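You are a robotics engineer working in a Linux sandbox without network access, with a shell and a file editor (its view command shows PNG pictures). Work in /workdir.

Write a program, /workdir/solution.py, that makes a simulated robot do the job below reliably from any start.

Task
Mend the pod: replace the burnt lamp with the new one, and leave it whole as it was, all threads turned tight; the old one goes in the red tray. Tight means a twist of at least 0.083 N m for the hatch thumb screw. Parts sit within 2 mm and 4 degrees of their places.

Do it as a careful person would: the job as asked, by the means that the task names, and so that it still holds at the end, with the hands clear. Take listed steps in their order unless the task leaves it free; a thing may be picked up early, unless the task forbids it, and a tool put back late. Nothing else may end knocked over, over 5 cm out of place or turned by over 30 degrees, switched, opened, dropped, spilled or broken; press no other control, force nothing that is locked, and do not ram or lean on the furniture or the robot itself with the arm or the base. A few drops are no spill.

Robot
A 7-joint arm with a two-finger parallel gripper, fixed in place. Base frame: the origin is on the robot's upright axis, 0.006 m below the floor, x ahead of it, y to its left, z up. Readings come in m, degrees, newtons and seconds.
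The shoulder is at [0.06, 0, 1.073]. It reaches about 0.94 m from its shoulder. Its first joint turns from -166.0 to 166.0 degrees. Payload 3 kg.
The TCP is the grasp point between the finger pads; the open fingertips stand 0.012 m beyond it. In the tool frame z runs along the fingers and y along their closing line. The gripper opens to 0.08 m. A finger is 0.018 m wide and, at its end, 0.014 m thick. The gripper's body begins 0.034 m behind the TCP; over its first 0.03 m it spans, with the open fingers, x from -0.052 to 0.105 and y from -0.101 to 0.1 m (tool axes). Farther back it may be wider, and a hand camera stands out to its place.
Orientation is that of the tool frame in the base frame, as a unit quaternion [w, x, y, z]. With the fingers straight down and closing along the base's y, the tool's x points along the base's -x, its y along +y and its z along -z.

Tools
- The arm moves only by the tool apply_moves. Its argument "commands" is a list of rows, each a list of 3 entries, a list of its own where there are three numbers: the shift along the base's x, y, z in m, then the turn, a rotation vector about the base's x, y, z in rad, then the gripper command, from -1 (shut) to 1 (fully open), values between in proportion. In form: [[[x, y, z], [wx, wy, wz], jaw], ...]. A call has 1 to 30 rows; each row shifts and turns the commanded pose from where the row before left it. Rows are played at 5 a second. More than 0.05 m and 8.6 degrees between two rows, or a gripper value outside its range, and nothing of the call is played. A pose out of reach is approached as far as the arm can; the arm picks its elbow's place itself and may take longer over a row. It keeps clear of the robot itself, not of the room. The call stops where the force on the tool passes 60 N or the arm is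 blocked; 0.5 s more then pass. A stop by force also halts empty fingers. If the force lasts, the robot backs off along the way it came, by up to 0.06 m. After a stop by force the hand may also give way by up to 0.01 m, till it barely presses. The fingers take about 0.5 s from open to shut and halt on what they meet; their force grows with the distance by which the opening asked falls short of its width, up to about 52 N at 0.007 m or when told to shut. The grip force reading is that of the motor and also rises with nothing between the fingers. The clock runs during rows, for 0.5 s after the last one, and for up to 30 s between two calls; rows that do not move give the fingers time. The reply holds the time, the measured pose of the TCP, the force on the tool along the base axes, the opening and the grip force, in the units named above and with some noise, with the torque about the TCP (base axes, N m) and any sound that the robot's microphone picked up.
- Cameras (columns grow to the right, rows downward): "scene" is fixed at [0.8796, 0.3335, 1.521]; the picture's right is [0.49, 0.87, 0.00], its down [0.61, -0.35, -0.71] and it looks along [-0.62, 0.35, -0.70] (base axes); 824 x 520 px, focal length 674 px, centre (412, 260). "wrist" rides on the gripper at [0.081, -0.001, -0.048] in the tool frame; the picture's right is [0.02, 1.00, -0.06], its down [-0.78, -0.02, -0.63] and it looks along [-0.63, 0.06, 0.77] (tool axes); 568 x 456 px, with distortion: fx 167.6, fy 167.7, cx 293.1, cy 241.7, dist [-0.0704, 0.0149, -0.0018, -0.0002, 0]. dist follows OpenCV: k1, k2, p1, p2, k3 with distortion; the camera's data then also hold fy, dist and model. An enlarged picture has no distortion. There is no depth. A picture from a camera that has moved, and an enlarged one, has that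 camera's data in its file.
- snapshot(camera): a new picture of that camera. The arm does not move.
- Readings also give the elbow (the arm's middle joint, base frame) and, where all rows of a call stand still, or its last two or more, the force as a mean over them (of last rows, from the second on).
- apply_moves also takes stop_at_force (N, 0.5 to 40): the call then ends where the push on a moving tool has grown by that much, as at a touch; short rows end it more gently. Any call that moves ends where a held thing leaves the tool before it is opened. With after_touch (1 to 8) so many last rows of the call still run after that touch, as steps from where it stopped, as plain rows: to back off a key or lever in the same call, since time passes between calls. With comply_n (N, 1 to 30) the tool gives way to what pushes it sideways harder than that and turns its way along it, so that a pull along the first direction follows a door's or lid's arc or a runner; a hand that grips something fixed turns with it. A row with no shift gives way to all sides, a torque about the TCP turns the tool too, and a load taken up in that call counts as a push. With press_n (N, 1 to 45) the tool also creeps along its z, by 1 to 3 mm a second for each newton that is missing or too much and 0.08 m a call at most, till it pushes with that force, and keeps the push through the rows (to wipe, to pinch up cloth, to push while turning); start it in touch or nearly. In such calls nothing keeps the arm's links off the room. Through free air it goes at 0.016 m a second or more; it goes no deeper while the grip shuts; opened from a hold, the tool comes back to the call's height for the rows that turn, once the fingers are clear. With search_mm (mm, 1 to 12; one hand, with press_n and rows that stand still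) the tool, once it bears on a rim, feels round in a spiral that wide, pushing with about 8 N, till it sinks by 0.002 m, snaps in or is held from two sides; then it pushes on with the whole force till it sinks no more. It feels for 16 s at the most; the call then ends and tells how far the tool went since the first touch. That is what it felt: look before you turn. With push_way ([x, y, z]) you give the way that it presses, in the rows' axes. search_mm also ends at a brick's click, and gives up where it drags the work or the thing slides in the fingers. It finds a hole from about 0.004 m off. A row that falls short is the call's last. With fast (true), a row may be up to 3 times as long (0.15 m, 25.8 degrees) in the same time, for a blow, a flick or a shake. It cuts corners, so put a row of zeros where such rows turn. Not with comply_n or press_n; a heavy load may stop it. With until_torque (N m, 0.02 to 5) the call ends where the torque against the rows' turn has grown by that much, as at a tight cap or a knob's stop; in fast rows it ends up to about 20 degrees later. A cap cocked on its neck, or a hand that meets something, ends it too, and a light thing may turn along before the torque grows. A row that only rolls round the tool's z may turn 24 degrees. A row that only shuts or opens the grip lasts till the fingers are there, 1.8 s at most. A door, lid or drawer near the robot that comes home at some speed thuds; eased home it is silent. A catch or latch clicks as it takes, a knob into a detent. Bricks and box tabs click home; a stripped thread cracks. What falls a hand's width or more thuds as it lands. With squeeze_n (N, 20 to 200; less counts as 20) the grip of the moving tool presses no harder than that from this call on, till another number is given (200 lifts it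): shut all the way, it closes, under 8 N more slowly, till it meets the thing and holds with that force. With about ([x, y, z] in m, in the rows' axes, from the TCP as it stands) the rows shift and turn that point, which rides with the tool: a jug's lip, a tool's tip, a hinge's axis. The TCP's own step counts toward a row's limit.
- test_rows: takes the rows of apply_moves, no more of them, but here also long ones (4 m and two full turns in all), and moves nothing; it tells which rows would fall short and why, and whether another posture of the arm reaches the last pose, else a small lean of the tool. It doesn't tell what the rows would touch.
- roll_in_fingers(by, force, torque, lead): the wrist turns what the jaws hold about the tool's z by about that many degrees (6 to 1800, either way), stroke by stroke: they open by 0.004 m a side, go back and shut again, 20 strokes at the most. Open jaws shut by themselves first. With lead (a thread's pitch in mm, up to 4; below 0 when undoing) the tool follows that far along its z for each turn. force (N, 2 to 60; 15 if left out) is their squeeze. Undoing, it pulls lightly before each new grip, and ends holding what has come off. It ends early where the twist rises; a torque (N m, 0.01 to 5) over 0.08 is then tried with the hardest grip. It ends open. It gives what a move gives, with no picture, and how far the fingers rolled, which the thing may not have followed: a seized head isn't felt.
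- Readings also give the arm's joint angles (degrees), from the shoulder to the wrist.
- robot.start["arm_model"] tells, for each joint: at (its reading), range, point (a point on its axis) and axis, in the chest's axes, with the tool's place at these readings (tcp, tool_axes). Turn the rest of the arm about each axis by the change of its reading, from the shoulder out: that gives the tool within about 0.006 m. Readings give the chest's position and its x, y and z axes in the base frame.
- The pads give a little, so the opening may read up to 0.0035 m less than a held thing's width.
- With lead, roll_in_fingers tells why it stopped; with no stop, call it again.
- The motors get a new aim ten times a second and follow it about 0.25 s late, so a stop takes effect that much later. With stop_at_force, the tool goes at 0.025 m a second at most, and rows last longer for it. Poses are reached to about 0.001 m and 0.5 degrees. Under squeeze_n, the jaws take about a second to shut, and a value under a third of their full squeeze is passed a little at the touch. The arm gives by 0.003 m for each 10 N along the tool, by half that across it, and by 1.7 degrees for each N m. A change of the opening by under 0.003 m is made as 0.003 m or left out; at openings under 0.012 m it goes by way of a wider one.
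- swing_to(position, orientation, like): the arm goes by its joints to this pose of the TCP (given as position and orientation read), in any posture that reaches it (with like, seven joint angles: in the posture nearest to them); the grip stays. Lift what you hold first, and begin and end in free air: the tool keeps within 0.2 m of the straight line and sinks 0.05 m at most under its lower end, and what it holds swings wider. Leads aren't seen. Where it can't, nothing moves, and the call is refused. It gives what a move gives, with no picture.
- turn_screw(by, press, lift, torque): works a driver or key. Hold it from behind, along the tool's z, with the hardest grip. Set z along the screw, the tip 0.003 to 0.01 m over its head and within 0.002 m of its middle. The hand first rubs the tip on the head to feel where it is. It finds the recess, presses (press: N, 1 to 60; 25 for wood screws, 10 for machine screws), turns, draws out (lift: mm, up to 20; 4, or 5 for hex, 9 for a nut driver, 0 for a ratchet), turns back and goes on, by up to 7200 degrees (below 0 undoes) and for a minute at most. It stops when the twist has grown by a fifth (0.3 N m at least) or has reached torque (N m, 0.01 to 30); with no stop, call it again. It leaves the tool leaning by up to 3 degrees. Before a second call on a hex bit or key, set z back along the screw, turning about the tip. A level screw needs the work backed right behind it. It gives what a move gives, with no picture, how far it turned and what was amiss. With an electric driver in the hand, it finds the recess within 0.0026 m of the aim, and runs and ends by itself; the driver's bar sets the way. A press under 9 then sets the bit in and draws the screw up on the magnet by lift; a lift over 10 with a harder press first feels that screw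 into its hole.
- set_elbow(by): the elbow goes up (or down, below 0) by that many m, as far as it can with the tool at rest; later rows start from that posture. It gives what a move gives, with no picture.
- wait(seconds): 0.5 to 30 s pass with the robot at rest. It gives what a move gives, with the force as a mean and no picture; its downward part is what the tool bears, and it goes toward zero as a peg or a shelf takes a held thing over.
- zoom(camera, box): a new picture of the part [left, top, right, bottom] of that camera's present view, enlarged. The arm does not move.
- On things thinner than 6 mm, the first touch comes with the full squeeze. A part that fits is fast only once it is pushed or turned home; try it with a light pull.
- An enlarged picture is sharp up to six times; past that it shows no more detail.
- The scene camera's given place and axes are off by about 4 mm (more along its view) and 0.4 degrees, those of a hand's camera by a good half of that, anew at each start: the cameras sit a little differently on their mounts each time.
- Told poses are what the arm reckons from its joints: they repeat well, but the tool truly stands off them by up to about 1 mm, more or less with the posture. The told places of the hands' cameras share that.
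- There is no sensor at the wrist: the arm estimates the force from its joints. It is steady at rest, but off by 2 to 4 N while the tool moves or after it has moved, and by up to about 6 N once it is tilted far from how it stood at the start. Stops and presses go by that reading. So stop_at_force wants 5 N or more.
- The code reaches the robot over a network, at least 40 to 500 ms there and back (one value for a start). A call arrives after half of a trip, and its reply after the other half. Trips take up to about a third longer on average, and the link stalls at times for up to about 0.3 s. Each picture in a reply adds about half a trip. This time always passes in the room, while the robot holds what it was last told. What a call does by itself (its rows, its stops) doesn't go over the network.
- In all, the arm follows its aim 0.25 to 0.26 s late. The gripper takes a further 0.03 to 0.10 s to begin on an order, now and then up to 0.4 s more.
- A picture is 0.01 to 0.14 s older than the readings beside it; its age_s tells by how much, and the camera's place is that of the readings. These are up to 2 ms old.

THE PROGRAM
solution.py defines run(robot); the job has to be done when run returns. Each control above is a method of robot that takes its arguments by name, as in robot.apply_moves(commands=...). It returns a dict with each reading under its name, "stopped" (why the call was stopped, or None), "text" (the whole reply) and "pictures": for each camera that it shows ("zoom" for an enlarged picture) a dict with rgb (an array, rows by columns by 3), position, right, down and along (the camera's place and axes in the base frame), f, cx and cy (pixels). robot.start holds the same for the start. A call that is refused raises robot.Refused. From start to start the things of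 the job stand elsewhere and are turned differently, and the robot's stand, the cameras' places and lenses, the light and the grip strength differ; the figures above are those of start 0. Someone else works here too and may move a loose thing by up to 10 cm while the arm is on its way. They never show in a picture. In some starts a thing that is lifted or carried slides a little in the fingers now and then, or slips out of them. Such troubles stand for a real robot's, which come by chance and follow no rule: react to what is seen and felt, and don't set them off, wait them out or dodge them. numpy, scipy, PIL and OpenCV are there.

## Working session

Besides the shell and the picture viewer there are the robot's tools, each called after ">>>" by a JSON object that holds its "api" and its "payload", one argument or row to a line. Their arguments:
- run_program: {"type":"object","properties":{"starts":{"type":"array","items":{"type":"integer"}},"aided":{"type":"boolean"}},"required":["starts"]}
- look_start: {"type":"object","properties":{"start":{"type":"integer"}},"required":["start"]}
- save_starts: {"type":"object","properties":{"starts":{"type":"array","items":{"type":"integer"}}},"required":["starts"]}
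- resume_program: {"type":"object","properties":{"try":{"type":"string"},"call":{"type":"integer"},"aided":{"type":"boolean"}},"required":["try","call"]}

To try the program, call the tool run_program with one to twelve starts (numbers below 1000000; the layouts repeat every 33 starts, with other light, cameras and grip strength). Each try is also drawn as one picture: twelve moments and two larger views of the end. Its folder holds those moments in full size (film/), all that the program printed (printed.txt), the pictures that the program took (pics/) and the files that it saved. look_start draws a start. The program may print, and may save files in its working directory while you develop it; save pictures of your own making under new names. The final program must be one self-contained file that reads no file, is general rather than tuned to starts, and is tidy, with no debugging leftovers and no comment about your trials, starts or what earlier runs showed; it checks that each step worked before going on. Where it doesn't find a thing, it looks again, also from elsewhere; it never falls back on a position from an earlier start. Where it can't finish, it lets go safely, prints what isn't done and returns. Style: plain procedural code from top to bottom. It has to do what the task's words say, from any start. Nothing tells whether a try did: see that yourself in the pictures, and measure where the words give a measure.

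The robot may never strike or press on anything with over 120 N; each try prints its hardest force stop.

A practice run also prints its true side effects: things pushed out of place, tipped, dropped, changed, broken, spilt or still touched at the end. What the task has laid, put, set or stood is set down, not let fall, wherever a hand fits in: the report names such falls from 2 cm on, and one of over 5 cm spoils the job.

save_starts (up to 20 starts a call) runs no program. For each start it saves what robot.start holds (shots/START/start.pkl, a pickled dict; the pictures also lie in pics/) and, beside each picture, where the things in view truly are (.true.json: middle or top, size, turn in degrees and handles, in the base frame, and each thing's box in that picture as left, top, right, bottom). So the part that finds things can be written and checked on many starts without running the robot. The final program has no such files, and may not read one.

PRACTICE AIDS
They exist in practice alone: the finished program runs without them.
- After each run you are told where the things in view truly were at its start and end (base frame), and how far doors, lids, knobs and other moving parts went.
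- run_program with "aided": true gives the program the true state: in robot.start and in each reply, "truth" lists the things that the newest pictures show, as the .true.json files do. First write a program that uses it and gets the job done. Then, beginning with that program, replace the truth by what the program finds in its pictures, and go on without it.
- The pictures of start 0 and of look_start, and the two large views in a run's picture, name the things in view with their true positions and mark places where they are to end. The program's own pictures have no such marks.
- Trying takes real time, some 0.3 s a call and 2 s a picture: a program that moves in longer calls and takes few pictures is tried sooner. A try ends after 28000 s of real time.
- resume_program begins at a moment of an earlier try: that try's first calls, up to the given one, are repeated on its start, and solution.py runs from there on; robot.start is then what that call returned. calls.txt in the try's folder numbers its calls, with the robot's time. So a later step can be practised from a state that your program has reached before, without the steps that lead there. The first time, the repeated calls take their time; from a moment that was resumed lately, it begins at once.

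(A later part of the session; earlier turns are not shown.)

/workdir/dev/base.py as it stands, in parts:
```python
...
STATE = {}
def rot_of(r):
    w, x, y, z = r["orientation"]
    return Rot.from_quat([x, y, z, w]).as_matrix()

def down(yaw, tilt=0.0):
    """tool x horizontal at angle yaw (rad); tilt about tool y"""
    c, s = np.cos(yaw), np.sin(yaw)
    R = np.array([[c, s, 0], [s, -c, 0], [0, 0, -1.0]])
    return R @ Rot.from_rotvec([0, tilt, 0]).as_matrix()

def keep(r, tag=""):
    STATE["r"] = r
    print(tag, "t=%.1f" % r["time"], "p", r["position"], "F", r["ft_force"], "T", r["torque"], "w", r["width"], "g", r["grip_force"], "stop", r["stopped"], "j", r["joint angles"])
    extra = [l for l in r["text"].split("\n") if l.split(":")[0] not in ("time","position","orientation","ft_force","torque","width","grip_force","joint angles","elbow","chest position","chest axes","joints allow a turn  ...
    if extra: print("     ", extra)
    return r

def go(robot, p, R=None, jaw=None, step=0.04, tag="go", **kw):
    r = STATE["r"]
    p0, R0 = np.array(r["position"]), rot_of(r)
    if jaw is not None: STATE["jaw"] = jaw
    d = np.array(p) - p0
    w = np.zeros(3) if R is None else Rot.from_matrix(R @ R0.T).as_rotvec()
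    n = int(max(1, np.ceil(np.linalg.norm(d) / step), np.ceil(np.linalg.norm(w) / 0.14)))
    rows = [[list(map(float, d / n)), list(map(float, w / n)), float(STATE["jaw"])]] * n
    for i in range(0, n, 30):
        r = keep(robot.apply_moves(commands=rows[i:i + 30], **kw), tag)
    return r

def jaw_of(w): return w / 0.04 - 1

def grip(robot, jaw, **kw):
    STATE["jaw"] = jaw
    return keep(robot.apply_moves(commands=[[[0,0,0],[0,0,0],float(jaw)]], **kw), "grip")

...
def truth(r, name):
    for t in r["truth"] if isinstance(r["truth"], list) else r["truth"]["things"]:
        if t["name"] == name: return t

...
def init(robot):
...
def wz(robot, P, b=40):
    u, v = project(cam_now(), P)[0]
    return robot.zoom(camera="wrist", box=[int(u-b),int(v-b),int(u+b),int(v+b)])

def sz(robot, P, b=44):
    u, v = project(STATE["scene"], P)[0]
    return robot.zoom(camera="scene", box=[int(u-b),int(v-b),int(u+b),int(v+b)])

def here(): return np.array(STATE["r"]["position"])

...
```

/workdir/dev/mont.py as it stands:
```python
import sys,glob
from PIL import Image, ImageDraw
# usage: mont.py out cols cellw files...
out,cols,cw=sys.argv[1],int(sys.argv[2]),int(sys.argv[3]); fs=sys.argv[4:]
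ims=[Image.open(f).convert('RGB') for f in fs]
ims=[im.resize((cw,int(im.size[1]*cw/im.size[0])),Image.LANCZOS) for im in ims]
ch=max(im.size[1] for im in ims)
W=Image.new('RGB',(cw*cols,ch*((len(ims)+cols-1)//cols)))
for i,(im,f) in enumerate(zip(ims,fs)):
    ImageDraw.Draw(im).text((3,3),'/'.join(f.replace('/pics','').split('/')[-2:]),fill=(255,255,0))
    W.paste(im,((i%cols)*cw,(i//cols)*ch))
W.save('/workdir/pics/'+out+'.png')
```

>>> {"api": "resume_program", "payload": {
  "try": "006_start0",
  "call": 19,
  "aided": true
}}

```text
start 0: the program ran to its end; ended at 213 s after 21 calls; force stops 0; side effects: ep screw is still touched; picture: runs/007_start0/film.png
truly, at the start (base frame, m): pod hatch middle [0.322, 0.677, 0.82], turned -4.0 degrees; new lamp middle [0.517, 0.602, 0.76], turned 35.0 degrees; hatch thumb screw middle [0.359, 0.674, 0.827], turned 3.0 degrees; red tray top [0.088, 0.696, 0.758], turned -167.0 degrees
truly, at the end (base frame, m): new lamp middle [0.518, 0.605, 0.76], turned 35.0 degrees; hatch thumb screw middle [0.51, 0.63, 0.828], turned 122.0 degrees; engine pod middle [0.317, 0.677, 0.79], turned -5.0 degrees; engine pod board middle [0.308, 0.665, 0.757], turned -3.0 degrees; engine pod leaflet middle [0.415, 0.958, 0.878], turned 13.0 degrees; yellow duster middle [0.884, 0.586, 0.764], its own corners [[0.824, 0.668, 0.746], [0.936, 0.678, 0.746], [0.842, 0.572, 0.785], [0.771, 0.536, 0.747]], 23% lying open; red tray middle [0.087, 0.696, 0.762], turned -167.0 degrees
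 0.8581] F [0.5, -0.2, 0.0] T [0.04, 0.1, -0.01] w 0.0139 g 51.8 stop None j [55.8, 76.6, 5.0, 25.8, -4.9, 77.3, -168.0]
      ['out of reach, approached as far as the arm can: row 5 (row 5: the arm is stretched; short by 0.005 m and 7.0 degrees)']
go t=189.9 p [0.4989, 0.6776, 0.8653] F [-0.1, 0.7, 0.8] T [-0.16, 0.02, 0.06] w 0.0139 g 52.2 stop None j [44.7, 80.7, 50.7, 26.9, -50.6, 81.8, -209.9]
      ['out of reach, approached as far as the arm can: row 7 (row 7: joint 7 at its end (1 is at the shoulder); short by 0.003 m and 4.0 degrees)']
go t=191.2 p [0.4977, 0.6766, 0.8629] F [0.3, 0.0, -0.1] T [-0.01, 0.04, -0.03] w 0.0139 g 52.2 stop None j [38.5, 90.2, 89.7, 31.3, -90.1, 89.3, -209.6]
      ['out of reach, approached as far as the arm can: row 1 (row 1: joint 7 at its end (1 is at the shoulder); short by 0.003 m and 4.0 degrees)']
go t=192.1 p [0.496, 0.6759, 0.8622] F [-1.5, -0.6, -0.9] T [0.01, -0.03, -0.02] w 0.0139 g 52.0 stop None j [34.9, 90.3, 89.6, 37.3, -89.9, 88.5, -208.5]
      ['out of reach, approached as far as the arm can: row 1 (row 1: joint 7 at its end (1 is at the shoulder); short by 0.004 m and 6.0 degrees)']
blob [264.76531792 193.73526012] [0.00577176 0.00543225]
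[[0.4988173  0.68489469 0.768     ]]
[0.49931918 0.68513945 0.76660223]
go t=193.1 p [0.4955, 0.6753, 0.8607] F [-1.6, -1.4, -1.6] T [0.18, 0.02, -0.01] w 0.0139 g 51.8 stop None j [34.2, 90.4, 89.5, 38.5, -89.9, 88.4, -208.9]
      ['out of reach, approached as far as the arm can: row 1 (row 1: joint 7 at its end (1 is at the shoulder); short by 0.006 m and 7.0 degrees)']
go t=193.9 p [0.4948, 0.6742, 0.8605] F [-0.2, -1.9, -0.5] T [0.26, 0.21, 0.04] w 0.0139 g 51.2 stop None j [33.4, 90.3, 89.4, 39.8, -89.8, 88.4, -209.2]
      ['out of reach, approached as far as the arm can: row 1 (row 1: joint 7 at its end (1 is at the shoulder); short by 0.006 m and 7.0 degrees)']
go t=200.8 p [0.4913, 0.6574, 0.8491] F [-0.6, -0.8, -1.0] T [0.08, 0.02, -0.09] w 0.0139 g 51.8 stop None j [22.6, 89.1, 84.9, 57.6, -88.4, 83.1, -208.5]
go t=207.4 p [0.4924, 0.6427, 0.8427] F [-0.5, -1.3, 0.7] T [0.0, 0.08, -0.06] w 0.0139 g 51.9 stop None j [17.3, 90.1, 85.7, 65.5, -91.8, 81.8, -208.7]
go t=212.2 p [0.5095, 0.6276, 0.8415] F [-0.3, 0.4, 0.6] T [-0.13, 0.1, -0.1] w 0.0139 g 52.5 stop None j [13.7, 89.6, 84.7, 68.7, -92.3, 79.8, -209.0]
{'name': 'hatch thumb screw', 'centre': [0.51, 0.63, 0.828], 'size': [0.015, 0.015, 0.023], 'yaw': 122.0, 'tilt': 7, 'foot_top_z': [0.815, 0.84]}
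```

```bash
cd /workdir; d=$(ls -d runs/* | tail -1); python3 dev/mont.py c 3 480 $d/pics/*zoom.png
```

```text
(no output)
```

View /workdir/pics/c.png

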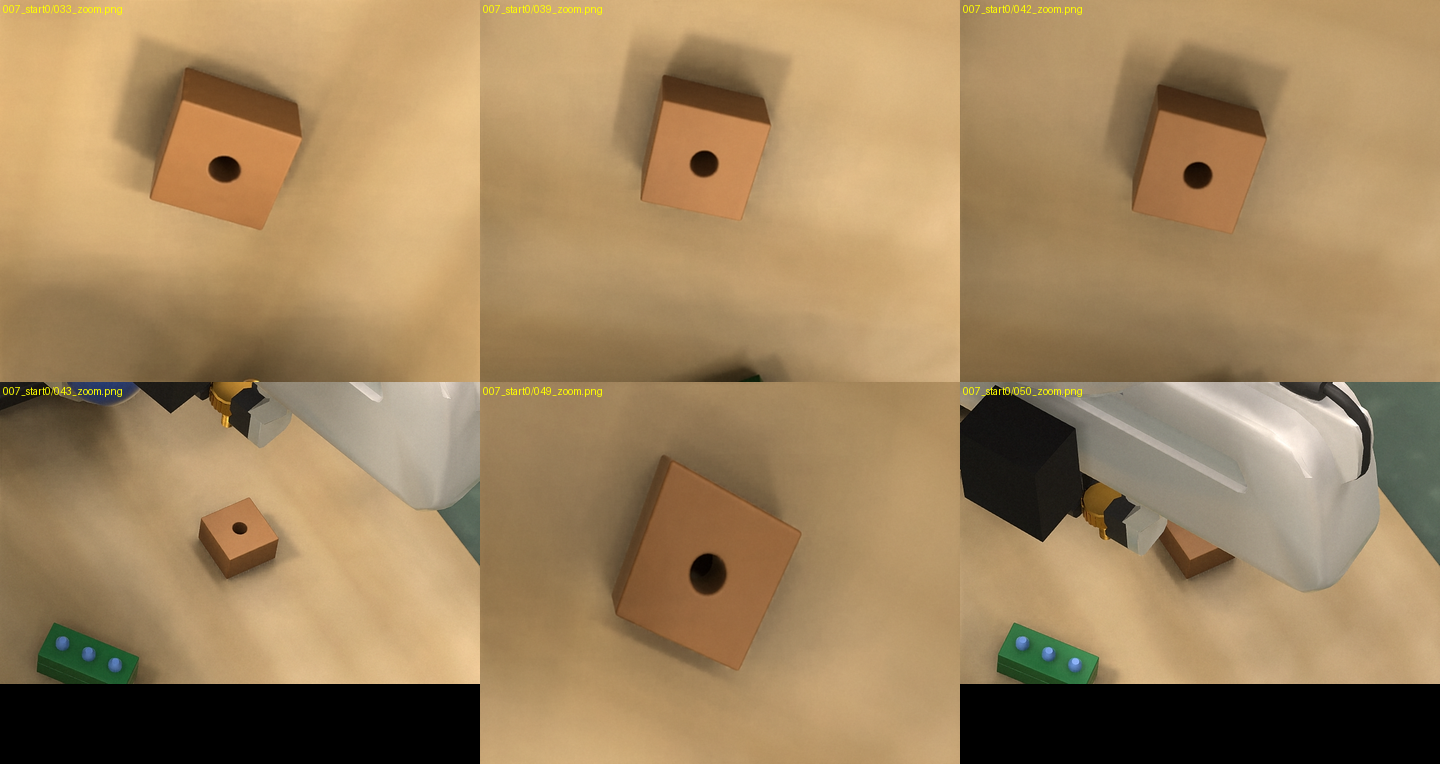

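```bash
cd /workdir; head -16 runs/007_start0/printed.txt | cut -c1-220
```

```text
 t=179.2 p [0.3603, 0.6722, 0.8767] F [-0.7, -0.6, -1.3] T [0.03, -0.06, 0.0] w 0.0139 g 52.1 stop None j [36.0, 56.0, 43.7, 76.3, -39.9, 63.3, -180.6]
go t=181.1 p [0.4909, 0.6816, 0.8785] F [0.5, -1.4, -1.4] T [0.16, 0.06, -0.04] w 0.0139 g 52.5 stop None j [47.2, 76.8, 38.8, 28.2, -38.0, 80.9, -204.8]
      ['out of reach, approached as far as the arm can: row 4 (row 4: joint 7 at its end (1 is at the shoulder); short by 0.011 m and 0.0 degrees)']
go t=182.9 p [0.4954, 0.6804, 0.878] F [-0.2, 0.3, -0.5] T [-0.1, 0.06, -0.03] w 0.0139 g 52.0 stop None j [54.4, 74.0, 10.6, 28.0, -10.5, 78.3, -166.9]
      ['out of reach, approached as far as the arm can: row 6 (row 6: the arm is stretched; short by 0.002 m and 4.0 degrees)']
go t=184.5 p [0.4969, 0.6797, 0.8522] F [0.4, -0.2, 0.4] T [0.02, 0.07, 0.01] w 0.0139 g 51.7 stop None j [55.8, 77.1, 5.5, 25.8, -5.6, 76.9, -146.4]
      ['out of reach, approached as far as the arm can: row 4 (row 4: the arm is stretched; short by 0.009 m and 7.0 degrees)']
go t=185.5 p [0.4975, 0.679, 0.844] F [-0.9, -1.5, -0.2] T [0.18, 0.07, 0.1] w 0.0139 g 52.4 stop None j [56.2, 77.7, 4.0, 25.8, -4.1, 76.4, -138.9]
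      ['out of reach, approached as far as the arm can: row 2 (row 2: the arm is stretched; short by 0.009 m and 7.0 degrees)']
blob [265.33884298 200.15289256] [0.005828   0.00490779]
[[0.50068319 0.68614788 0.768     ]]
go t=187.3 p [0.4983, 0.6793, 0.8581] F [0.5, -0.2, 0.0] T [0.04, 0.1, -0.01] w 0.0139 g 51.8 stop None j [55.8, 76.6, 5.0, 25.8, -4.9, 77.3, -168.0]
      ['out of reach, approached as far as the arm can: row 5 (row 5: the arm is stretched; short by 0.005 m and 7.0 degrees)']
go t=189.9 p [0.4989, 0.6776, 0.8653] F [-0.1, 0.7, 0.8] T [-0.16, 0.02, 0.06] w 0.0139 g 52.2 stop None j [44.7, 80.7, 50.7, 26.9, -50.6, 81.8, -209.9]
      ['out of reach, approached as far as the arm can: row 7 (row 7: joint 7 at its end (1 is at the shoulder); short by 0.003 m and 4.0 degrees)']
go t=191.2 p [0.4977, 0.6766, 0.8629] F [0.3, 0.0, -0.1] T [-0.01, 0.04, -0.03] w 0.0139 g 52.2 stop None j [38.5, 90.2, 89.7, 31.3, -90.1, 89.3, -209.6]
```

>>> {"api": "save_starts", "payload": {
  "starts": [33,66,47,80,113,146,42,75,48,81,34,67,1000,2000,3000,4000,50000,60000,700000,800000]
}}

```text
shots/33: start.pkl, pics/000_scene.true.json, pics/000_wrist.true.json
shots/66: start.pkl, pics/000_scene.true.json, pics/000_wrist.true.json
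shots/47: start.pkl, pics/000_scene.true.json, pics/000_wrist.true.json
shots/80: start.pkl, pics/000_scene.true.json, pics/000_wrist.true.json
shots/113: start.pkl, pics/000_scene.true.json, pics/000_wrist.true.json
shots/146: start.pkl, pics/000_scene.true.json, pics/000_wrist.true.json
shots/42: start.pkl, pics/000_scene.true.json, pics/000_wrist.true.json
shots/75: start.pkl, pics/000_scene.true.json, pics/000_wrist.true.json
shots/48: start.pkl, pics/000_scene.true.json, pics/000_wrist.true.json
shots/81: start.pkl, pics/000_scene.true.json, pics/000_wrist.true.json
shots/34: start.pkl, pics/000_scene.true.json, pics/000_wrist.true.json
shots/67: start.pkl, pics/000_scene.true.json, pics/000_wrist.true.json
shots/1000: start.pkl, pics/000_scene.true.json, pics/000_wrist.true.json
shots/2000: start.pkl, pics/000_scene.true.json, pics/000_wrist.true.json
shots/3000: start.pkl, pics/000_scene.true.json, pics/000_wrist.true.json
shots/4000: start.pkl, pics/000_scene.true.json, pics/000_wrist.true.json
shots/50000: start.pkl, pics/000_scene.true.json, pics/000_wrist.true.json
shots/60000: start.pkl, pics/000_scene.true.json, pics/000_wrist.true.json
shots/700000: start.pkl, pics/000_scene.true.json, pics/000_wrist.true.json
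shots/800000: start.pkl, pics/000_scene.true.json, pics/000_wrist.true.json
```

```bash
cd /workdir; python3 -c "
import json,pickle,os,numpy as np
ss=sorted(map(int,os.listdir('shots')),key=lambda s:(s%33,s))
for s in ss:
    if sum(1 for q in ss if q%33==s%33)<2: continue
    t=json.load(open(f'shots/{s}/pics/000_scene.true.json'))['things']
    o=f'{s%33} {s}'
    for x in t[:4]:
        c=x.get('centre',x.get('top'))
        o+=f' |{x[\"name\"].split()[-1]} {c} {x[\"yaw\"]:.0f} r{np.hypot(c[0]-.06,c[1]):.3f}'+(f' T{x[\"tilt\"]}' if x.get('tilt') else '')
    print(o.replace('0.','.').replace(', ',','),t[0]['size'][0])
"
```

```text
0 0 |hatch [.322,.677,.82] -4 r.726 |lamp [.517,.602,.76] 35 r.756 |screw [.359,.674,.827] 3 r.737 |tray [.088,.696,.758] -167 r.697 0.113
0 33 |hatch [.322,.677,.82] -4 r.726 |lamp [.517,.602,.76] 35 r.756 |screw [.359,.674,.827] 3 r.737 |tray [.088,.696,.758] -167 r.697 0.113
0 66 |hatch [.322,.677,.82] -4 r.726 |lamp [.517,.602,.76] 35 r.756 |screw [.359,.674,.827] 3 r.737 |tray [.088,.696,.758] -167 r.697 0.113
1 1 |hatch [.224,.686,.818] -12 r.705 |lamp [.372,.694,.755] 135 r.761 |screw [.262,.678,.824] -12 r.707 |tray [-.01,.717,.753] -101 r.720 0.118
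1 34 |hatch [.225,.686,.818] -12 r.706 |lamp [.372,.694,.755] 135 r.761 |screw [.262,.678,.824] -12 r.707 |tray [-.01,.717,.753] -101 r.720 0.118
1 67 |hatch [.224,.686,.818] -12 r.705 |lamp [.372,.694,.755] 135 r.761 |screw [.262,.678,.824] -12 r.707 |tray [-.01,.717,.753] -101 r.720 0.118
4 4 |hatch [.306,.699,.823] -23 r.741 |lamp [.505,.597,.761] -76 r.745 |screw [.341,.684,.829] -23 r.739 |tray [.096,.772,.759] 20 r.773 0.116
4 700000 |hatch [.306,.699,.823] -23 r.741 |lamp [.505,.597,.761] -76 r.745 |screw [.342,.684,.829] -23 r.740 |tray [.096,.772,.759] 20 r.773 0.116
5 5 |hatch [.332,.693,.829] -3 r.744 |lamp [.47,.559,.756] 119 r.693 |screw [.371,.691,.836] 168 r.758 |tray [.08,.742,.763] -10 r.742 0.118
5 50000 |hatch [.332,.693,.829] -3 r.744 |lamp [.47,.559,.756] 119 r.693 |screw [.371,.691,.836] 168 r.758 |tray [.08,.742,.763] -10 r.742 0.118
6 6 |hatch [.247,.672,.819] -18 r.698 |lamp [.372,.549,.758] 159 r.631 |screw [.283,.66,.826] 177 r.697 |tray [-.015,.719,.755] 137 r.723 0.116
6 60000 |hatch [.247,.672,.819] -18 r.698 |lamp [.372,.549,.758] 159 r.631 |screw [.283,.661,.826] 177 r.698 |tray [-.015,.719,.755] 137 r.723 0.116
7 7 |hatch [.637,.428,.823] -42 r.718 |lamp [.711,.161,.754] -109 r.671 |screw [.664,.404,.83] -86 r.727 |tray [.505,.591,.762] 13 r.740 0.112
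7 4000 |hatch [.637,.428,.823] -42 r.718 |lamp [.711,.161,.754] -109 r.671 |screw [.664,.404,.83] -86 r.727 |tray [.505,.591,.762] 13 r.740 0.112
9 9 |hatch [.364,.716,.821] 14 r.778 |lamp [.53,.573,.761] 75 r.741 |screw [.4,.725,.828] -173 r.801 |tray [.171,.751,.759] 137 r.759 0.113
9 42 |hatch [.364,.716,.821] 14 r.778 |lamp [.53,.573,.761] 75 r.741 |screw [.4,.725,.828] -173 r.801 |tray [.171,.751,.759] 137 r.759 0.113
9 75 |hatch [.364,.716,.821] 14 r.778 |lamp [.53,.573,.761] 75 r.741 |screw [.4,.725,.828] -173 r.801 |tray [.171,.751,.759] 137 r.759 0.113
10 10 |hatch [.38,.625,.815] 3 r.702 |lamp [.567,.468,.746] 43 r.690 |screw [.417,.627,.823] 9 r.722 |tray [.167,.709,.753] -157 r.717 0.114
10 1000 |hatch [.38,.625,.815] 3 r.702 |lamp [.567,.468,.746] 43 r.690 |screw [.417,.627,.823] 9 r.722 |tray [.167,.709,.753] -157 r.717 0.114
14 14 |hatch [.325,.753,.823] -10 r.798 |lamp [.51,.614,.752] 1 r.761 |screw [.362,.746,.829] -10 r.805 |tray [.042,.782,.759] 93 r.782 0.116
14 47 |hatch [.325,.753,.823] -10 r.798 |lamp [.51,.614,.752] 1 r.761 |screw [.362,.746,.829] -10 r.805 |tray [.042,.782,.759] 93 r.782 0.116
14 80 |hatch [.325,.753,.823] -10 r.798 |lamp [.51,.614,.752] 1 r.761 |screw [.362,.746,.829] -10 r.805 |tray [.042,.782,.759] 93 r.782 0.116
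14 113 |hatch [.325,.753,.823] -10 r.798 |lamp [.51,.614,.752] 1 r.761 |screw [.362,.746,.829] -10 r.805 |tray [.042,.782,.759] 93 r.782 0.116
14 146 |hatch [.325,.753,.823] -10 r.798 |lamp [.51,.614,.752] 1 r.761 |screw [.362,.746,.829] -10 r.805 |tray [.042,.782,.759] 93 r.782 0.116
14 800000 |hatch [.325,.753,.823] -10 r.798 |lamp [.51,.614,.752] 1 r.761 |screw [.362,.746,.829] -10 r.805 |tray [.042,.782,.759] 93 r.782 0.116
15 15 |hatch [.765,.363,.812] -55 r.793 |lamp [.888,.12,.751] -10 r.837 |screw [.786,.332,.818] -55 r.798 |tray [.622,.537,.749] -14 r.777 0.115
15 48 |hatch [.765,.363,.812] -55 r.793 |lamp [.888,.12,.751] -10 r.837 |screw [.786,.332,.818] -55 r.798 |tray [.622,.536,.749] -14 r.777 0.115
15 81 |hatch [.765,.363,.812] -55 r.793 |lamp [.888,.12,.751] -10 r.837 |screw [.786,.332,.818] -55 r.798 |tray [.622,.536,.749] -14 r.777 0.115
20 20 |hatch [.23,.671,.814] -18 r.692 |lamp [.491,.635,.753] 146 r.767 |screw [.266,.659,.821] 99 r.690 |tray [.023,.73,.751] -59 r.731 0.115
20 2000 |hatch [.23,.671,.814] -18 r.692 |lamp [.491,.635,.753] 146 r.767 |screw [.266,.659,.821] 99 r.690 |tray [.023,.73,.751] -59 r.731 0.115
30 30 |hatch [.635,.303,.815] -36 r.650 |lamp [.762,.1,.754] 55 r.709 |screw [.665,.281,.822] -156 r.667 |tray [.488,.491,.752] 81 r.651 0.114
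30 3000 |hatch [.635,.303,.815] -36 r.650 |lamp [.762,.1,.754] 55 r.709 |screw [.665,.281,.822] -156 r.667 |tray [.488,.491,.752] 81 r.651 0.114
```

```bash
cd /workdir; cat >> dev/base.py <<'EOF'

def fine(robot, p, R, n=2, **kw):
    go(robot, p, R, **kw)
    for i in range(n):
        r = STATE["r"] = robot.wait(seconds=0.5)
        e = np.array(p) - here(); w = np.degrees(Rot.from_matrix(R @ rot_of(r).T).as_rotvec())
        print("   err mm", np.round(e * 1000, 1), "deg", np.round(w, 2))
        if np.linalg.norm(e) < 0.0003 and np.linalg.norm(w) < 0.25: break
        go(robot, p, R)
    return STATE["r"]

def tr(*names):
    for n in names:
        t = truth(STATE["r"], n)
        print("    TRUE", n, None if t is None else [t[k] for k in ("centre", "yaw", "tilt", "foot_top_z", "size")])
EOF
cat > dev/e5.py <<'EOF'

def run(robot):
    r = init(robot)
    R = rot_of(r)
    go(robot, here() - [0,0,0.0055], None, step=0.001, stop_at_force=5, squeeze_n=20)
    tr("hatch thumb screw")
    grip(robot, jaw_of(0.03)); tr("hatch thumb screw")
    wz(robot, here())
    go(robot, here() + [0,0,0.04])
    h = truth(STATE["r"], "pod hatch"); a = np.radians(h["yaw"]); u = np.array([np.cos(a), np.sin(a), 0]); v = np.array([-u[1], u[0], 0])
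    R = down(a + np.pi)
    H = np.array(h["centre"]) - 0.008 * u; H[2] = h["foot_top_z"][1] + 0.0015
    go(robot, H + [0,0,0.05], down(a))
    go(robot, H + [0,0,0.05], down(a-1.5))
    fine(robot, H + [0,0,0.03], R, n=4)
    wz(robot, H, 80)
    fine(robot, H, R, n=3)
    wz(robot, H, 80)
    grip(robot, -1, squeeze_n=200); tr("pod hatch", "hatch thumb screw")
    for i in range(4):
        go(robot, here() + [0,0,0.003], step=0.001); tr("pod hatch", "hatch thumb screw")
    go(robot, H + [0,0,0.04], step=0.005); tr("pod hatch", "hatch thumb screw")
    wz(robot, here(), 100); sz(robot, H)
    P = H - 0.075 * v
    go(robot, P + [0,0,0.04], R, step=0.015)
    go(robot, P + [0,0,-0.04], R, step=0.015)
    go(robot, P + [0,0,-0.056], R, step=0.001, stop_at_force=5); tr("pod hatch", "hatch thumb screw")
    grip(robot, jaw_of(0.03)); tr("pod hatch", "hatch thumb screw")
    go(robot, P + [0,0,0.04], R, step=0.015)
    go(robot, H + [0,0,0.02], R)
    wz(robot, H-[0,0,0.03], 100)
    go(robot, H + [0,0,0.02], down(a-1.57))
    wz(robot, H-[0,0,0.03], 80); wz(robot, H-[0,0,0.03], 38)
    print(STATE["r"]["truth"])
    go(robot, H + [-0.05,0,0.12], down(a-1.57))
    sz(robot, H-[0,0,0.03])
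EOF
cat dev/base.py dev/e5.py > solution.py
```

```text
(no output)
```

>>> {"api": "resume_program", "payload": {
  "try": "006_start0",
  "call": 14,
  "aided": true
}}

```text
start 0: the program ran to its end; ended at 228 s after 46 calls; force stops 0; side effects: none; picture: runs/009_start0/film.png
truly, at the start (base frame, m): pod hatch middle [0.322, 0.677, 0.82], turned -4.0 degrees; new lamp middle [0.517, 0.602, 0.76], turned 35.0 degrees; hatch thumb screw middle [0.359, 0.674, 0.827], turned 3.0 degrees; red tray top [0.088, 0.696, 0.758], turned -167.0 degrees
truly, at the end (base frame, m): pod hatch middle [0.316, 0.601, 0.773], turned -5.0 degrees; new lamp middle [0.518, 0.605, 0.76], turned 35.0 degrees; hatch thumb screw middle [0.353, 0.597, 0.779], turned 107.0 degrees; burnt lamp middle [0.308, 0.678, 0.81], turned -5.0 degrees; red tray top [0.087, 0.696, 0.758], turned -167.0 degrees; engine pod middle [0.318, 0.677, 0.79], turned -5.0 degrees; engine pod board middle [0.308, 0.665, 0.757], turned -3.0 degrees; red tray middle [0.087, 0.696, 0.762], turned -167.0 degrees; engine pod leaflet middle [0.415, 0.958, 0.878], turned 13.0 degrees
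0.5, 36.5, 72.7]
      ["stopped in row 12: the force on the tool changed by as much as was asked; the commanded pose now lies on the row's line, as far along as the tool got"]
    TRUE pod hatch [[0.317, 0.603, 0.773], -5.0, 0, [0.754, 0.791], [0.113, 0.048, 0.037]]
    TRUE hatch thumb screw [[0.353, 0.599, 0.779], 107.0, 0, [0.768, 0.79], [0.015, 0.015, 0.023]]
grip t=220.1 p [0.3077, 0.6028, 0.7928] F [-0.5, -1.9, -0.4] T [0.21, 0.04, 0.02] w 0.0304 g 0.0 stop None j [67.0, 40.6, 0.7, 102.9, -0.5, 36.4, 72.7]
      ['mean force: [-0.48, -1.69, -0.18]']
    TRUE pod hatch [[0.316, 0.601, 0.773], -5.0, 0, [0.754, 0.791], [0.113, 0.048, 0.037]]
    TRUE hatch thumb screw [[0.353, 0.597, 0.779], 107.0, 0, [0.767, 0.79], [0.015, 0.015, 0.023]]
go t=221.9 p [0.3078, 0.6027, 0.8804] F [0.4, -1.4, -0.5] T [0.15, 0.33, 0.03] w 0.0304 g 0.2 stop None j [67.2, 31.1, 0.6, 104.0, -0.9, 44.7, 73.6]
go t=223.2 p [0.3137, 0.6783, 0.8597] F [-1.0, -1.3, 0.3] T [0.2, -0.06, -0.05] w 0.0304 g 0.0 stop None j [68.5, 45.3, 1.3, 82.4, -1.0, 52.5, 74.8]
go t=226.3 p [0.3135, 0.677, 0.8612] F [0.1, -1.9, -1.4] T [0.12, 0.05, -0.11] w 0.0304 g 0.0 stop None j [55.9, 46.6, 17.7, 82.3, -15.9, 53.9, -7.2]
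[{'name': 'pod hatch', 'centre': [0.316, 0.601, 0.773], 'size': [0.113, 0.048, 0.037], 'yaw': -5.0, 'tilt': 0, 'foot_top_z': [0.754, 0.791]}, {'name': 'new lamp', 'centre': [0.518, 0.605, 0.76], 'size': [0.034, 0.015, 0.012], 'yaw': 35.0, 'tilt': 0, 'foot_top_z': [0.754, 0.767]}, {'name': 'hatch thumb screw', 'centre': [0.353, 0.597, 0.779], 'size': [0.015, 0.015, 0.023], 'yaw': 107.0, 'tilt': 0, 'foot_top_z': [0.767, 0.79]}, {'name': 'burnt lamp', 'centre': [0.308, 0.678, 0.81], 'size': [0.034, 0.015, 0.012], 'yaw': -5.0, 'tilt': 0, 'foot_top_z': [0.804, 0.816]}, {'name': 'engine pod', 'centre': [0.318, 0.677, 0.79], 'size': [0.254, 0.08, 0.072], 'yaw': -5.0, 'tilt': 0, 'foot_top_z': [0.754, 0.827]}, {'name': 'engine pod board', 'centre': [0.308, 0.665, 0.757], 'size': [0.586, 0.221, 0.022], 'yaw': -3.0, 'tilt': 0, 'foot_top_z': [0.745, 0.768]}, {'name': 'red tray', 'centre': [0.087, 0.696, 0.762], 'size': [0.093, 0.075, 0.015], 'yaw': -167.0, 'tilt': 0, 'foot_top_z': [0.754, 0.769]}, {'name': 'engine pod leaflet', 'centre': [0.415, 0.958, 0.878], 'size': [0.42, 0.193, 0.265], 'yaw': 13.0, 'tilt': 0, 'foot_top_z': [0.745, 1.011]}]
go t=227.8 p [0.2649, 0.677, 0.9605] F [0.6, -2.2, 0.3] T [0.17, 0.11, -0.07] w 0.0304 g 0.1 stop None j [57.1, 35.8, 20.5, 85.7, -13.6, 60.9, -4.2]
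```

```bash
cd /workdir; d=$(ls -d runs/* | tail -1); python3 dev/mont.py c 3 540 $d/pics/*zoom.png; sed 's/ j \[.*//' $d/printed.txt | head -62
```

```text
 t=176.2 p [0.3604, 0.6725, 0.8525] F [0.1, -1.8, 1.0] T [0.08, -0.11, 0.05] w 0.0143 g 20.1 stop it has come off its thread and is still held
      ['fingers rolled: -900.0', 'strokes: 6', 'stopped: it has come off its thread and is still held']
go t=178.3 p [0.3605, 0.6725, 0.8464] F [-0.7, -1.2, -0.9] T [-0.06, -0.06, -0.02] w 0.0143 g 22.0 stop None
    TRUE hatch thumb screw [[0.359, 0.673, 0.832], 106.0, 0, [0.82, 0.843], [0.015, 0.015, 0.023]]
grip t=179.3 p [0.3605, 0.6725, 0.8464] F [-1.0, -0.9, 0.1] T [-0.06, -0.07, -0.02] w 0.0304 g 0.1 stop None
      ['mean force: [-0.97, -0.88, -0.22]']
    TRUE hatch thumb screw [[0.359, 0.673, 0.832], 106.0, 0, [0.82, 0.843], [0.015, 0.015, 0.023]]
go t=180.4 p [0.3602, 0.672, 0.8862] F [0.0, -1.5, -1.6] T [0.12, 0.03, -0.03] w 0.0304 g 0.0 stop None
go t=183.6 p [0.3139, 0.6774, 0.8906] F [0.2, -0.5, -0.4] T [0.1, 0.14, 0.03] w 0.0304 g 0.1 stop None
go t=186.4 p [0.3138, 0.6773, 0.8904] F [0.1, -2.0, -0.1] T [0.24, 0.22, -0.04] w 0.0304 g 0.1 stop None
go t=189.4 p [0.3139, 0.6777, 0.87] F [0.6, 0.0, 1.8] T [-0.05, 0.28, -0.11] w 0.0304 g 0.0 stop None
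   err mm [ 0.  -0.   0.4] deg [ 0.21 -0.35 -0.3 ]
go t=191.3 p [0.314, 0.6778, 0.8705] F [0.4, -0.6, 0.1] T [-0.01, 0.12, 0.03] w 0.0304 g 0.0 stop None
   err mm [0.1 0.1 0.3] deg [-0.35 -0.1   0.16]
go t=193.2 p [0.3138, 0.6776, 0.8714] F [-0.7, -1.9, -0.5] T [0.21, -0.01, -0.03] w 0.0304 g 0.0 stop None
   err mm [ 0.2  0.1 -1. ] deg [ 0.47  0.21 -0.3 ]
go t=195.1 p [0.3141, 0.6775, 0.8707] F [0.3, -1.1, -0.8] T [0.08, 0.15, 0.02] w 0.0304 g 0.1 stop None
   err mm [-0.1  0.2  0.1] deg [-0.35 -0.1   0.16]
go t=197.0 p [0.3138, 0.6777, 0.8702] F [-1.5, -0.6, 0.0] T [-0.11, -0.13, 0.06] w 0.0304 g 0.0 stop None
go t=198.1 p [0.3136, 0.678, 0.8405] F [-1.7, -1.0, 1.0] T [0.14, -0.16, -0.1] w 0.0304 g 0.0 stop None
   err mm [ 0.2 -0.2 -0. ] deg [-0.23  0.01 -0.3 ]
go t=199.9 p [0.3137, 0.6779, 0.8405] F [-1.6, -0.9, 1.3] T [0.13, -0.16, -0.1] w 0.0304 g 0.0 stop None
   err mm [ 0.2 -0.2 -0. ] deg [-0.23  0.01 -0.3 ]
go t=202.0 p [0.3147, 0.677, 0.8402] F [-0.1, -1.0, 0.4] T [0.08, 0.05, -0.22] w 0.0304 g 0.1 stop None
   err mm [-0.7  0.6  0.2] deg [ 0.22 -0.24  0.16]
go t=203.9 p [0.314, 0.6777, 0.8404] F [-0.2, 0.3, -0.6] T [0.05, 0.14, -0.02] w 0.0304 g 0.1 stop None
grip t=205.0 p [0.314, 0.6776, 0.8404] F [-0.3, 0.1, -0.6] T [0.09, 0.12, -0.02] w 0.0113 g 52.2 stop None
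      ['mean force: [-0.24, 0.14, -0.52]']
    TRUE pod hatch [[0.322, 0.677, 0.82], -5.0, 0, [0.802, 0.839], [0.113, 0.048, 0.037]]
    TRUE hatch thumb screw [[0.359, 0.673, 0.832], 106.0, 0, [0.82, 0.843], [0.015, 0.015, 0.023]]
go t=206.4 p [0.3141, 0.6775, 0.8437] F [-0.6, -1.0, 0.2] T [0.15, 0.0, 0.06] w 0.0113 g 51.6 stop None
    TRUE pod hatch [[0.322, 0.677, 0.824], -5.0, 0, [0.805, 0.842], [0.113, 0.048, 0.037]]
    TRUE hatch thumb screw [[0.359, 0.673, 0.832], 106.0, 0, [0.82, 0.843], [0.015, 0.015, 0.023]]
go t=207.8 p [0.314, 0.6779, 0.8457] F [-0.6, -0.9, -3.5] T [0.07, 0.12, -0.08] w 0.0113 g 51.3 stop None
    TRUE pod hatch [[0.322, 0.677, 0.826], -5.0, 0, [0.807, 0.844], [0.113, 0.048, 0.037]]
    TRUE hatch thumb screw [[0.359, 0.673, 0.832], 106.0, 0, [0.82, 0.843], [0.015, 0.015, 0.023]]
go t=209.2 p [0.3143, 0.6784, 0.8505] F [-0.2, 0.0, -0.8] T [-0.07, 0.2, -0.07] w 0.0113 g 51.6 stop None
    TRUE pod hatch [[0.323, 0.678, 0.831], -5.0, 0, [0.812, 0.849], [0.113, 0.048, 0.037]]
    TRUE hatch thumb screw [[0.359, 0.674, 0.837], 106.0, 0, [0.825, 0.848], [0.015, 0.015, 0.023]]
go t=210.6 p [0.3144, 0.6784, 0.8539] F [0.4, -0.9, 0.0] T [0.1, 0.21, -0.12] w 0.0113 g 51.6 stop None
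    TRUE pod hatch [[0.323, 0.678, 0.834], -5.0, 0, [0.815, 0.853], [0.113, 0.048, 0.037]]
    TRUE hatch thumb screw [[0.359, 0.674, 0.84], 106.0, 0, [0.829, 0.852], [0.015, 0.015, 0.023]]
go t=212.4 p [0.3134, 0.6777, 0.8799] F [-0.7, -0.6, -1.1] T [-0.02, 0.12, -0.07] w 0.0113 g 52.1 stop None
    TRUE pod hatch [[0.322, 0.677, 0.86], -5.0, 0, [0.841, 0.879], [0.113, 0.048, 0.037]]
    TRUE hatch thumb screw [[0.358, 0.673, 0.866], 106.0, 0, [0.855, 0.878], [0.015, 0.015, 0.023]]
go t=214.3 p [0.3068, 0.6029, 0.8798] F [0.3, -1.2, -0.7] T [0.13, 0.2, -0.05] w 0.0113 g 52.0 stop None
go t=216.1 p [0.3081, 0.6035, 0.8016] F [0.0, -0.5, -1.3] T [0.21, 0.09, 0.03] w 0.0113 g 52.1 stop None
go t=219.1 p [0.3082, 0.6038, 0.7927] F [-0.3, -1.5, 0.4] T [0.16, -0.04, -0.07] w 0.0113 g 51.9 stop stopped in row 12: the force on the tool changed by as much as was asked; the commanded pose now lies on the row's line, as far along as the tool got
      ["stopped in row 12: the force on the tool changed by as much as was asked; the commanded pose now lies on the row's line, as far along as the tool got"]
    TRUE pod hatch [[0.317, 0.603, 0.773], -5.0, 0, [0.754, 0.791], [0.113, 0.048, 0.037]]
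    TRUE hatch thumb screw [[0.353, 0.599, 0.779], 107.0, 0, [0.768, 0.79], [0.015, 0.015, 0.023]]
grip t=220.1 p [0.3077, 0.6028, 0.7928] F [-0.5, -1.9, -0.4] T [0.21, 0.04, 0.02] w 0.0304 g 0.0 stop None
      ['mean force: [-0.48, -1.69, -0.18]']
    TRUE pod hatch [[0.316, 0.601, 0.773], -5.0, 0, [0.754, 0.791], [0.113, 0.048, 0.037]]
    TRUE hatch thumb screw [[0.353, 0.597, 0.779], 107.0, 0, [0.767, 0.79], [0.015, 0.015, 0.023]]
go t=221.9 p [0.3078, 0.6027, 0.8804] F [0.4, -1.4, -0.5] T [0.15, 0.33, 0.03] w 0.0304 g 0.2 stop None
go t=223.2 p [0.3137, 0.6783, 0.8597] F [-1.0, -1.3, 0.3] T [0.2, -0.06, -0.05] w 0.0304 g 0.0 stop None
go t=226.3 p [0.3135, 0.677, 0.8612] F [0.1, -1.9, -1.4] T [0.12, 0.05, -0.11] w 0.0304 g 0.0 stop None
[{'name': 'pod hatch', 'centre': [0.316, 0.601, 0.773], 'size': [0.113, 0.048, 0.037], 'yaw': -5.0, 'tilt': 0, 'foot_top_z': [0.754, 0.791]}, {'name': 'new lamp', 'centre': [0.518, 0.605, 0.76], 'size': [0.034, 0.015, 0.012], 'yaw': 35.0, 'tilt': 0, 'foot_top_z': [0.754, 0.767]}, {'name': 'hatch thumb screw', 'centre': [0.353, 0.597, 0.779], 'size': [0.015, 0.015, 0.023], 'yaw': 107.0, 'tilt': 0, 'foot_top_z': [0.767, 0.79]}, {'name': 'burnt lamp', 'centre': [0.308, 0.678, 0.81], 'size': [0.034, 0.015, 0.012], 'yaw': -5.0, 'tilt': 0, 'foot_top_z': [0.804, 0.816]}, {'name': 'engine pod', 'centre': [0.318, 0.677, 0.79], 'size': [0.254, 0.08, 0.072], 'yaw': -5.0, 'tilt': 0, 'foot_top_z': [0.754, 0.827]}, {'name': 'engine pod board', 'centre': [0.308, 0.665, 0.757], 'size': [0.586, 0.221, 0.022], 'yaw': -3.0, 'tilt': 0, 'foot_top_z': [0.745, 0.768]}, {'name': 'red tray', 'centre': [0.087, 0.696, 0.762], 'size': [0.093, 0.075, 0.015], 'yaw': -167.0, 'tilt': 0, 'foot_top_z': [0.754, 0.769]}, {'name': 'engine pod leaflet', 'centre': [0.415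, 0.958, 0.878], 'size': [0.42, 0.193, 0.265], 'yaw': 13.0, 'tilt': 0, 'foot_top_z': [0.745, 1.011]}]
go t=227.8 p [0.2649, 0.677, 0.9605] F [0.6, -2.2, 0.3] T [0.17, 0.11, -0.07] w 0.0304 g 0.1 stop None
```

View /workdir/pics/c.png

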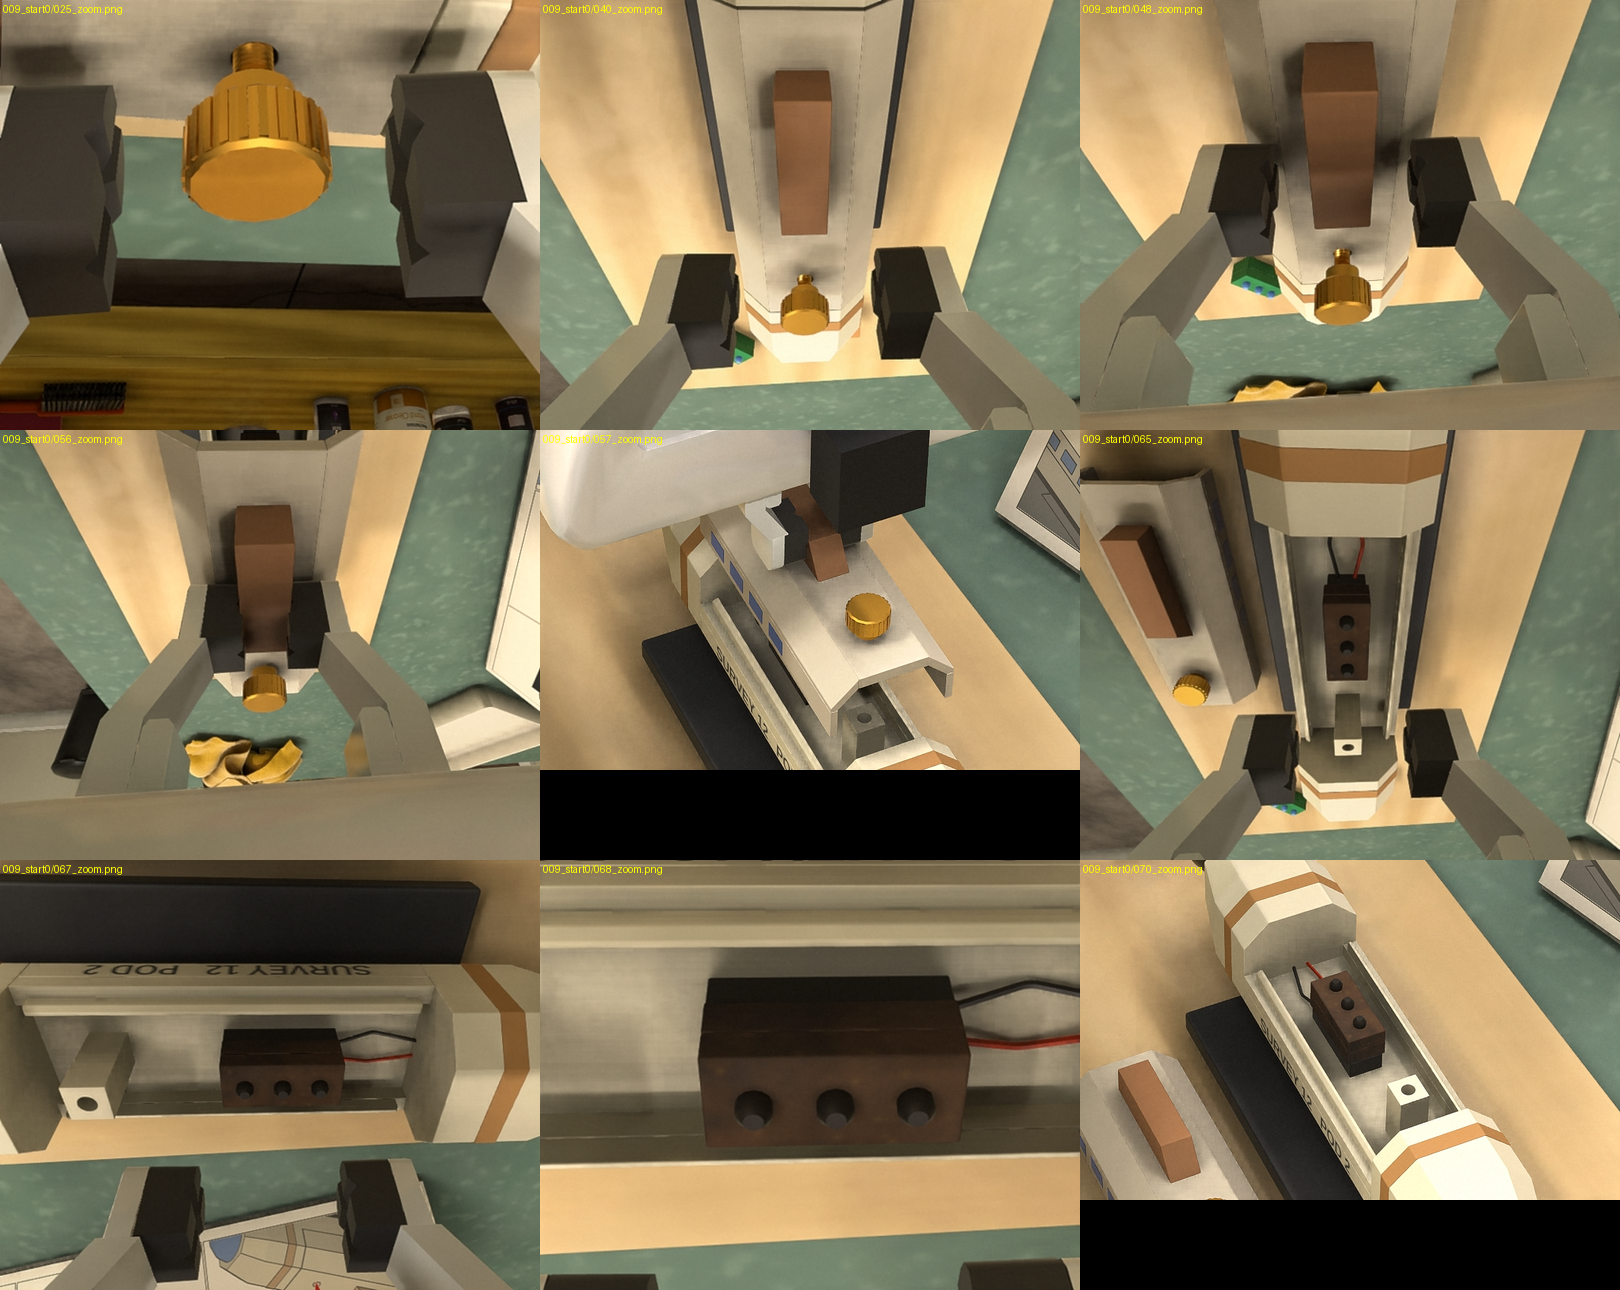

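```bash
cd /workdir; python3 - <<'EOF'
s=open('dev/base.py').read()
s=s.replace('''"stop", r["stopped"], "j", r["joint angles"])''','''"j3,7", r["joint angles"][2], r["joint angles"][6])''')
s=s.replace('''"chest axes","joints''','''"chest axes","mean force","joints''')
s=s.replace('''for k in ("centre", "yaw", "tilt", "foot_top_z", "size")''','''for k in ("centre", "yaw", "tilt", "foot_top_z")''')
s=s.replace('''    p0, R0 = np.array(r["position"]), rot_of(r)
    if jaw''','''    p0, R0 = np.array(r["position"]), rot_of(r)
    if STATE.get("cmd") is not None: p0, R0 = STATE["cmd"]
    if jaw''')
s=s.replace('''**kw), tag)
    return r''','''**kw), tag)
    STATE["cmd"] = None if (r["stopped"] or "out of reach" in r["text"] or "press_n" in kw) else (np.array(p), R0 if R is None else R)
    return r''')
open('dev/base.py','w').write(s)
EOF
cat > dev/e6.py <<'EOF'

def run(robot):
    r = init(robot)
    L = np.array([0.308, 0.678, 0.81]); a = np.radians(-4.7); u = np.array([np.cos(a), np.sin(a), 0]); v = np.array([-u[1], u[0], 0])
    R = down(a + np.pi)
    go(robot, L + [0,0,0.05], R, jaw=jaw_of(0.026))
    go(robot, L + [0,0,0.02], R)
    go(robot, L + [0,0,0.0], R, step=0.001, stop_at_force=5)
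    G = np.array([L[0], L[1], here()[2] + 0.002])
    go(robot, G, R)
    grip(robot, -1, squeeze_n=200); tr("burnt lamp", "engine pod board")
    wz(robot, L, 60)
    for i in range(1, 7):
        go(robot, G + [0,0,0.002*i], R, step=0.001); tr("burnt lamp", "engine pod")
    go(robot, G + [0,0,0.04], R, step=0.01)
    wz(robot, here()-[0,0,0.015], 70)
    T = np.array([0.087, 0.696, 0.758])
    go(robot, np.r_[T[:2], here()[2]+0.01], R, step=0.02)
    go(robot, T + [0,0,0.03], R, step=0.02)
    go(robot, T + [0,0,0.008], R, step=0.001, stop_at_force=5); tr("burnt lamp")
    grip(robot, jaw_of(0.028)); tr("burnt lamp")
    go(robot, T + [0,0,0.12], R)
    go(robot, L + [0,0,0.06], R)
    go(robot, L + [0.0,0,0.03], R)
    wz(robot, L-[0,0,0.006], 40)
    go(robot, L + [0.05,0,0.04], R)
    wz(robot, L-[0,0,0.006], 60)
    go(robot, L + [0,0,0.04], down(a-1.57))
    wz(robot, L-[0,0,0.006], 40)
    N = np.array([0.518, 0.605, 0.76]); RN = down(np.radians(35+180))
    go(robot, N + [0,0,0.1], RN)
    go(robot, N + [0,0,0.03], RN)
    wz(robot, N, 40)
    go(robot, N + [0,0,G[2]-L[2]], RN, step=0.002, stop_at_force=5)
    grip(robot, -1); tr("new lamp")
    go(robot, N + [0,0,0.1], RN, step=0.02)
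    go(robot, L + [0,0,0.05], R, step=0.02)
    go(robot, G + [0,0,0.01], R, step=0.01); tr("new lamp")
    wz(robot, here()-[0,0,0.012], 50)
EOF
cat dev/base.py dev/e6.py > solution.py; tail -3 runs/009_start0/calls.txt
```

```text
58 226.6 s zoom
59 227.8 s apply_moves
60 227.9 s zoom
```

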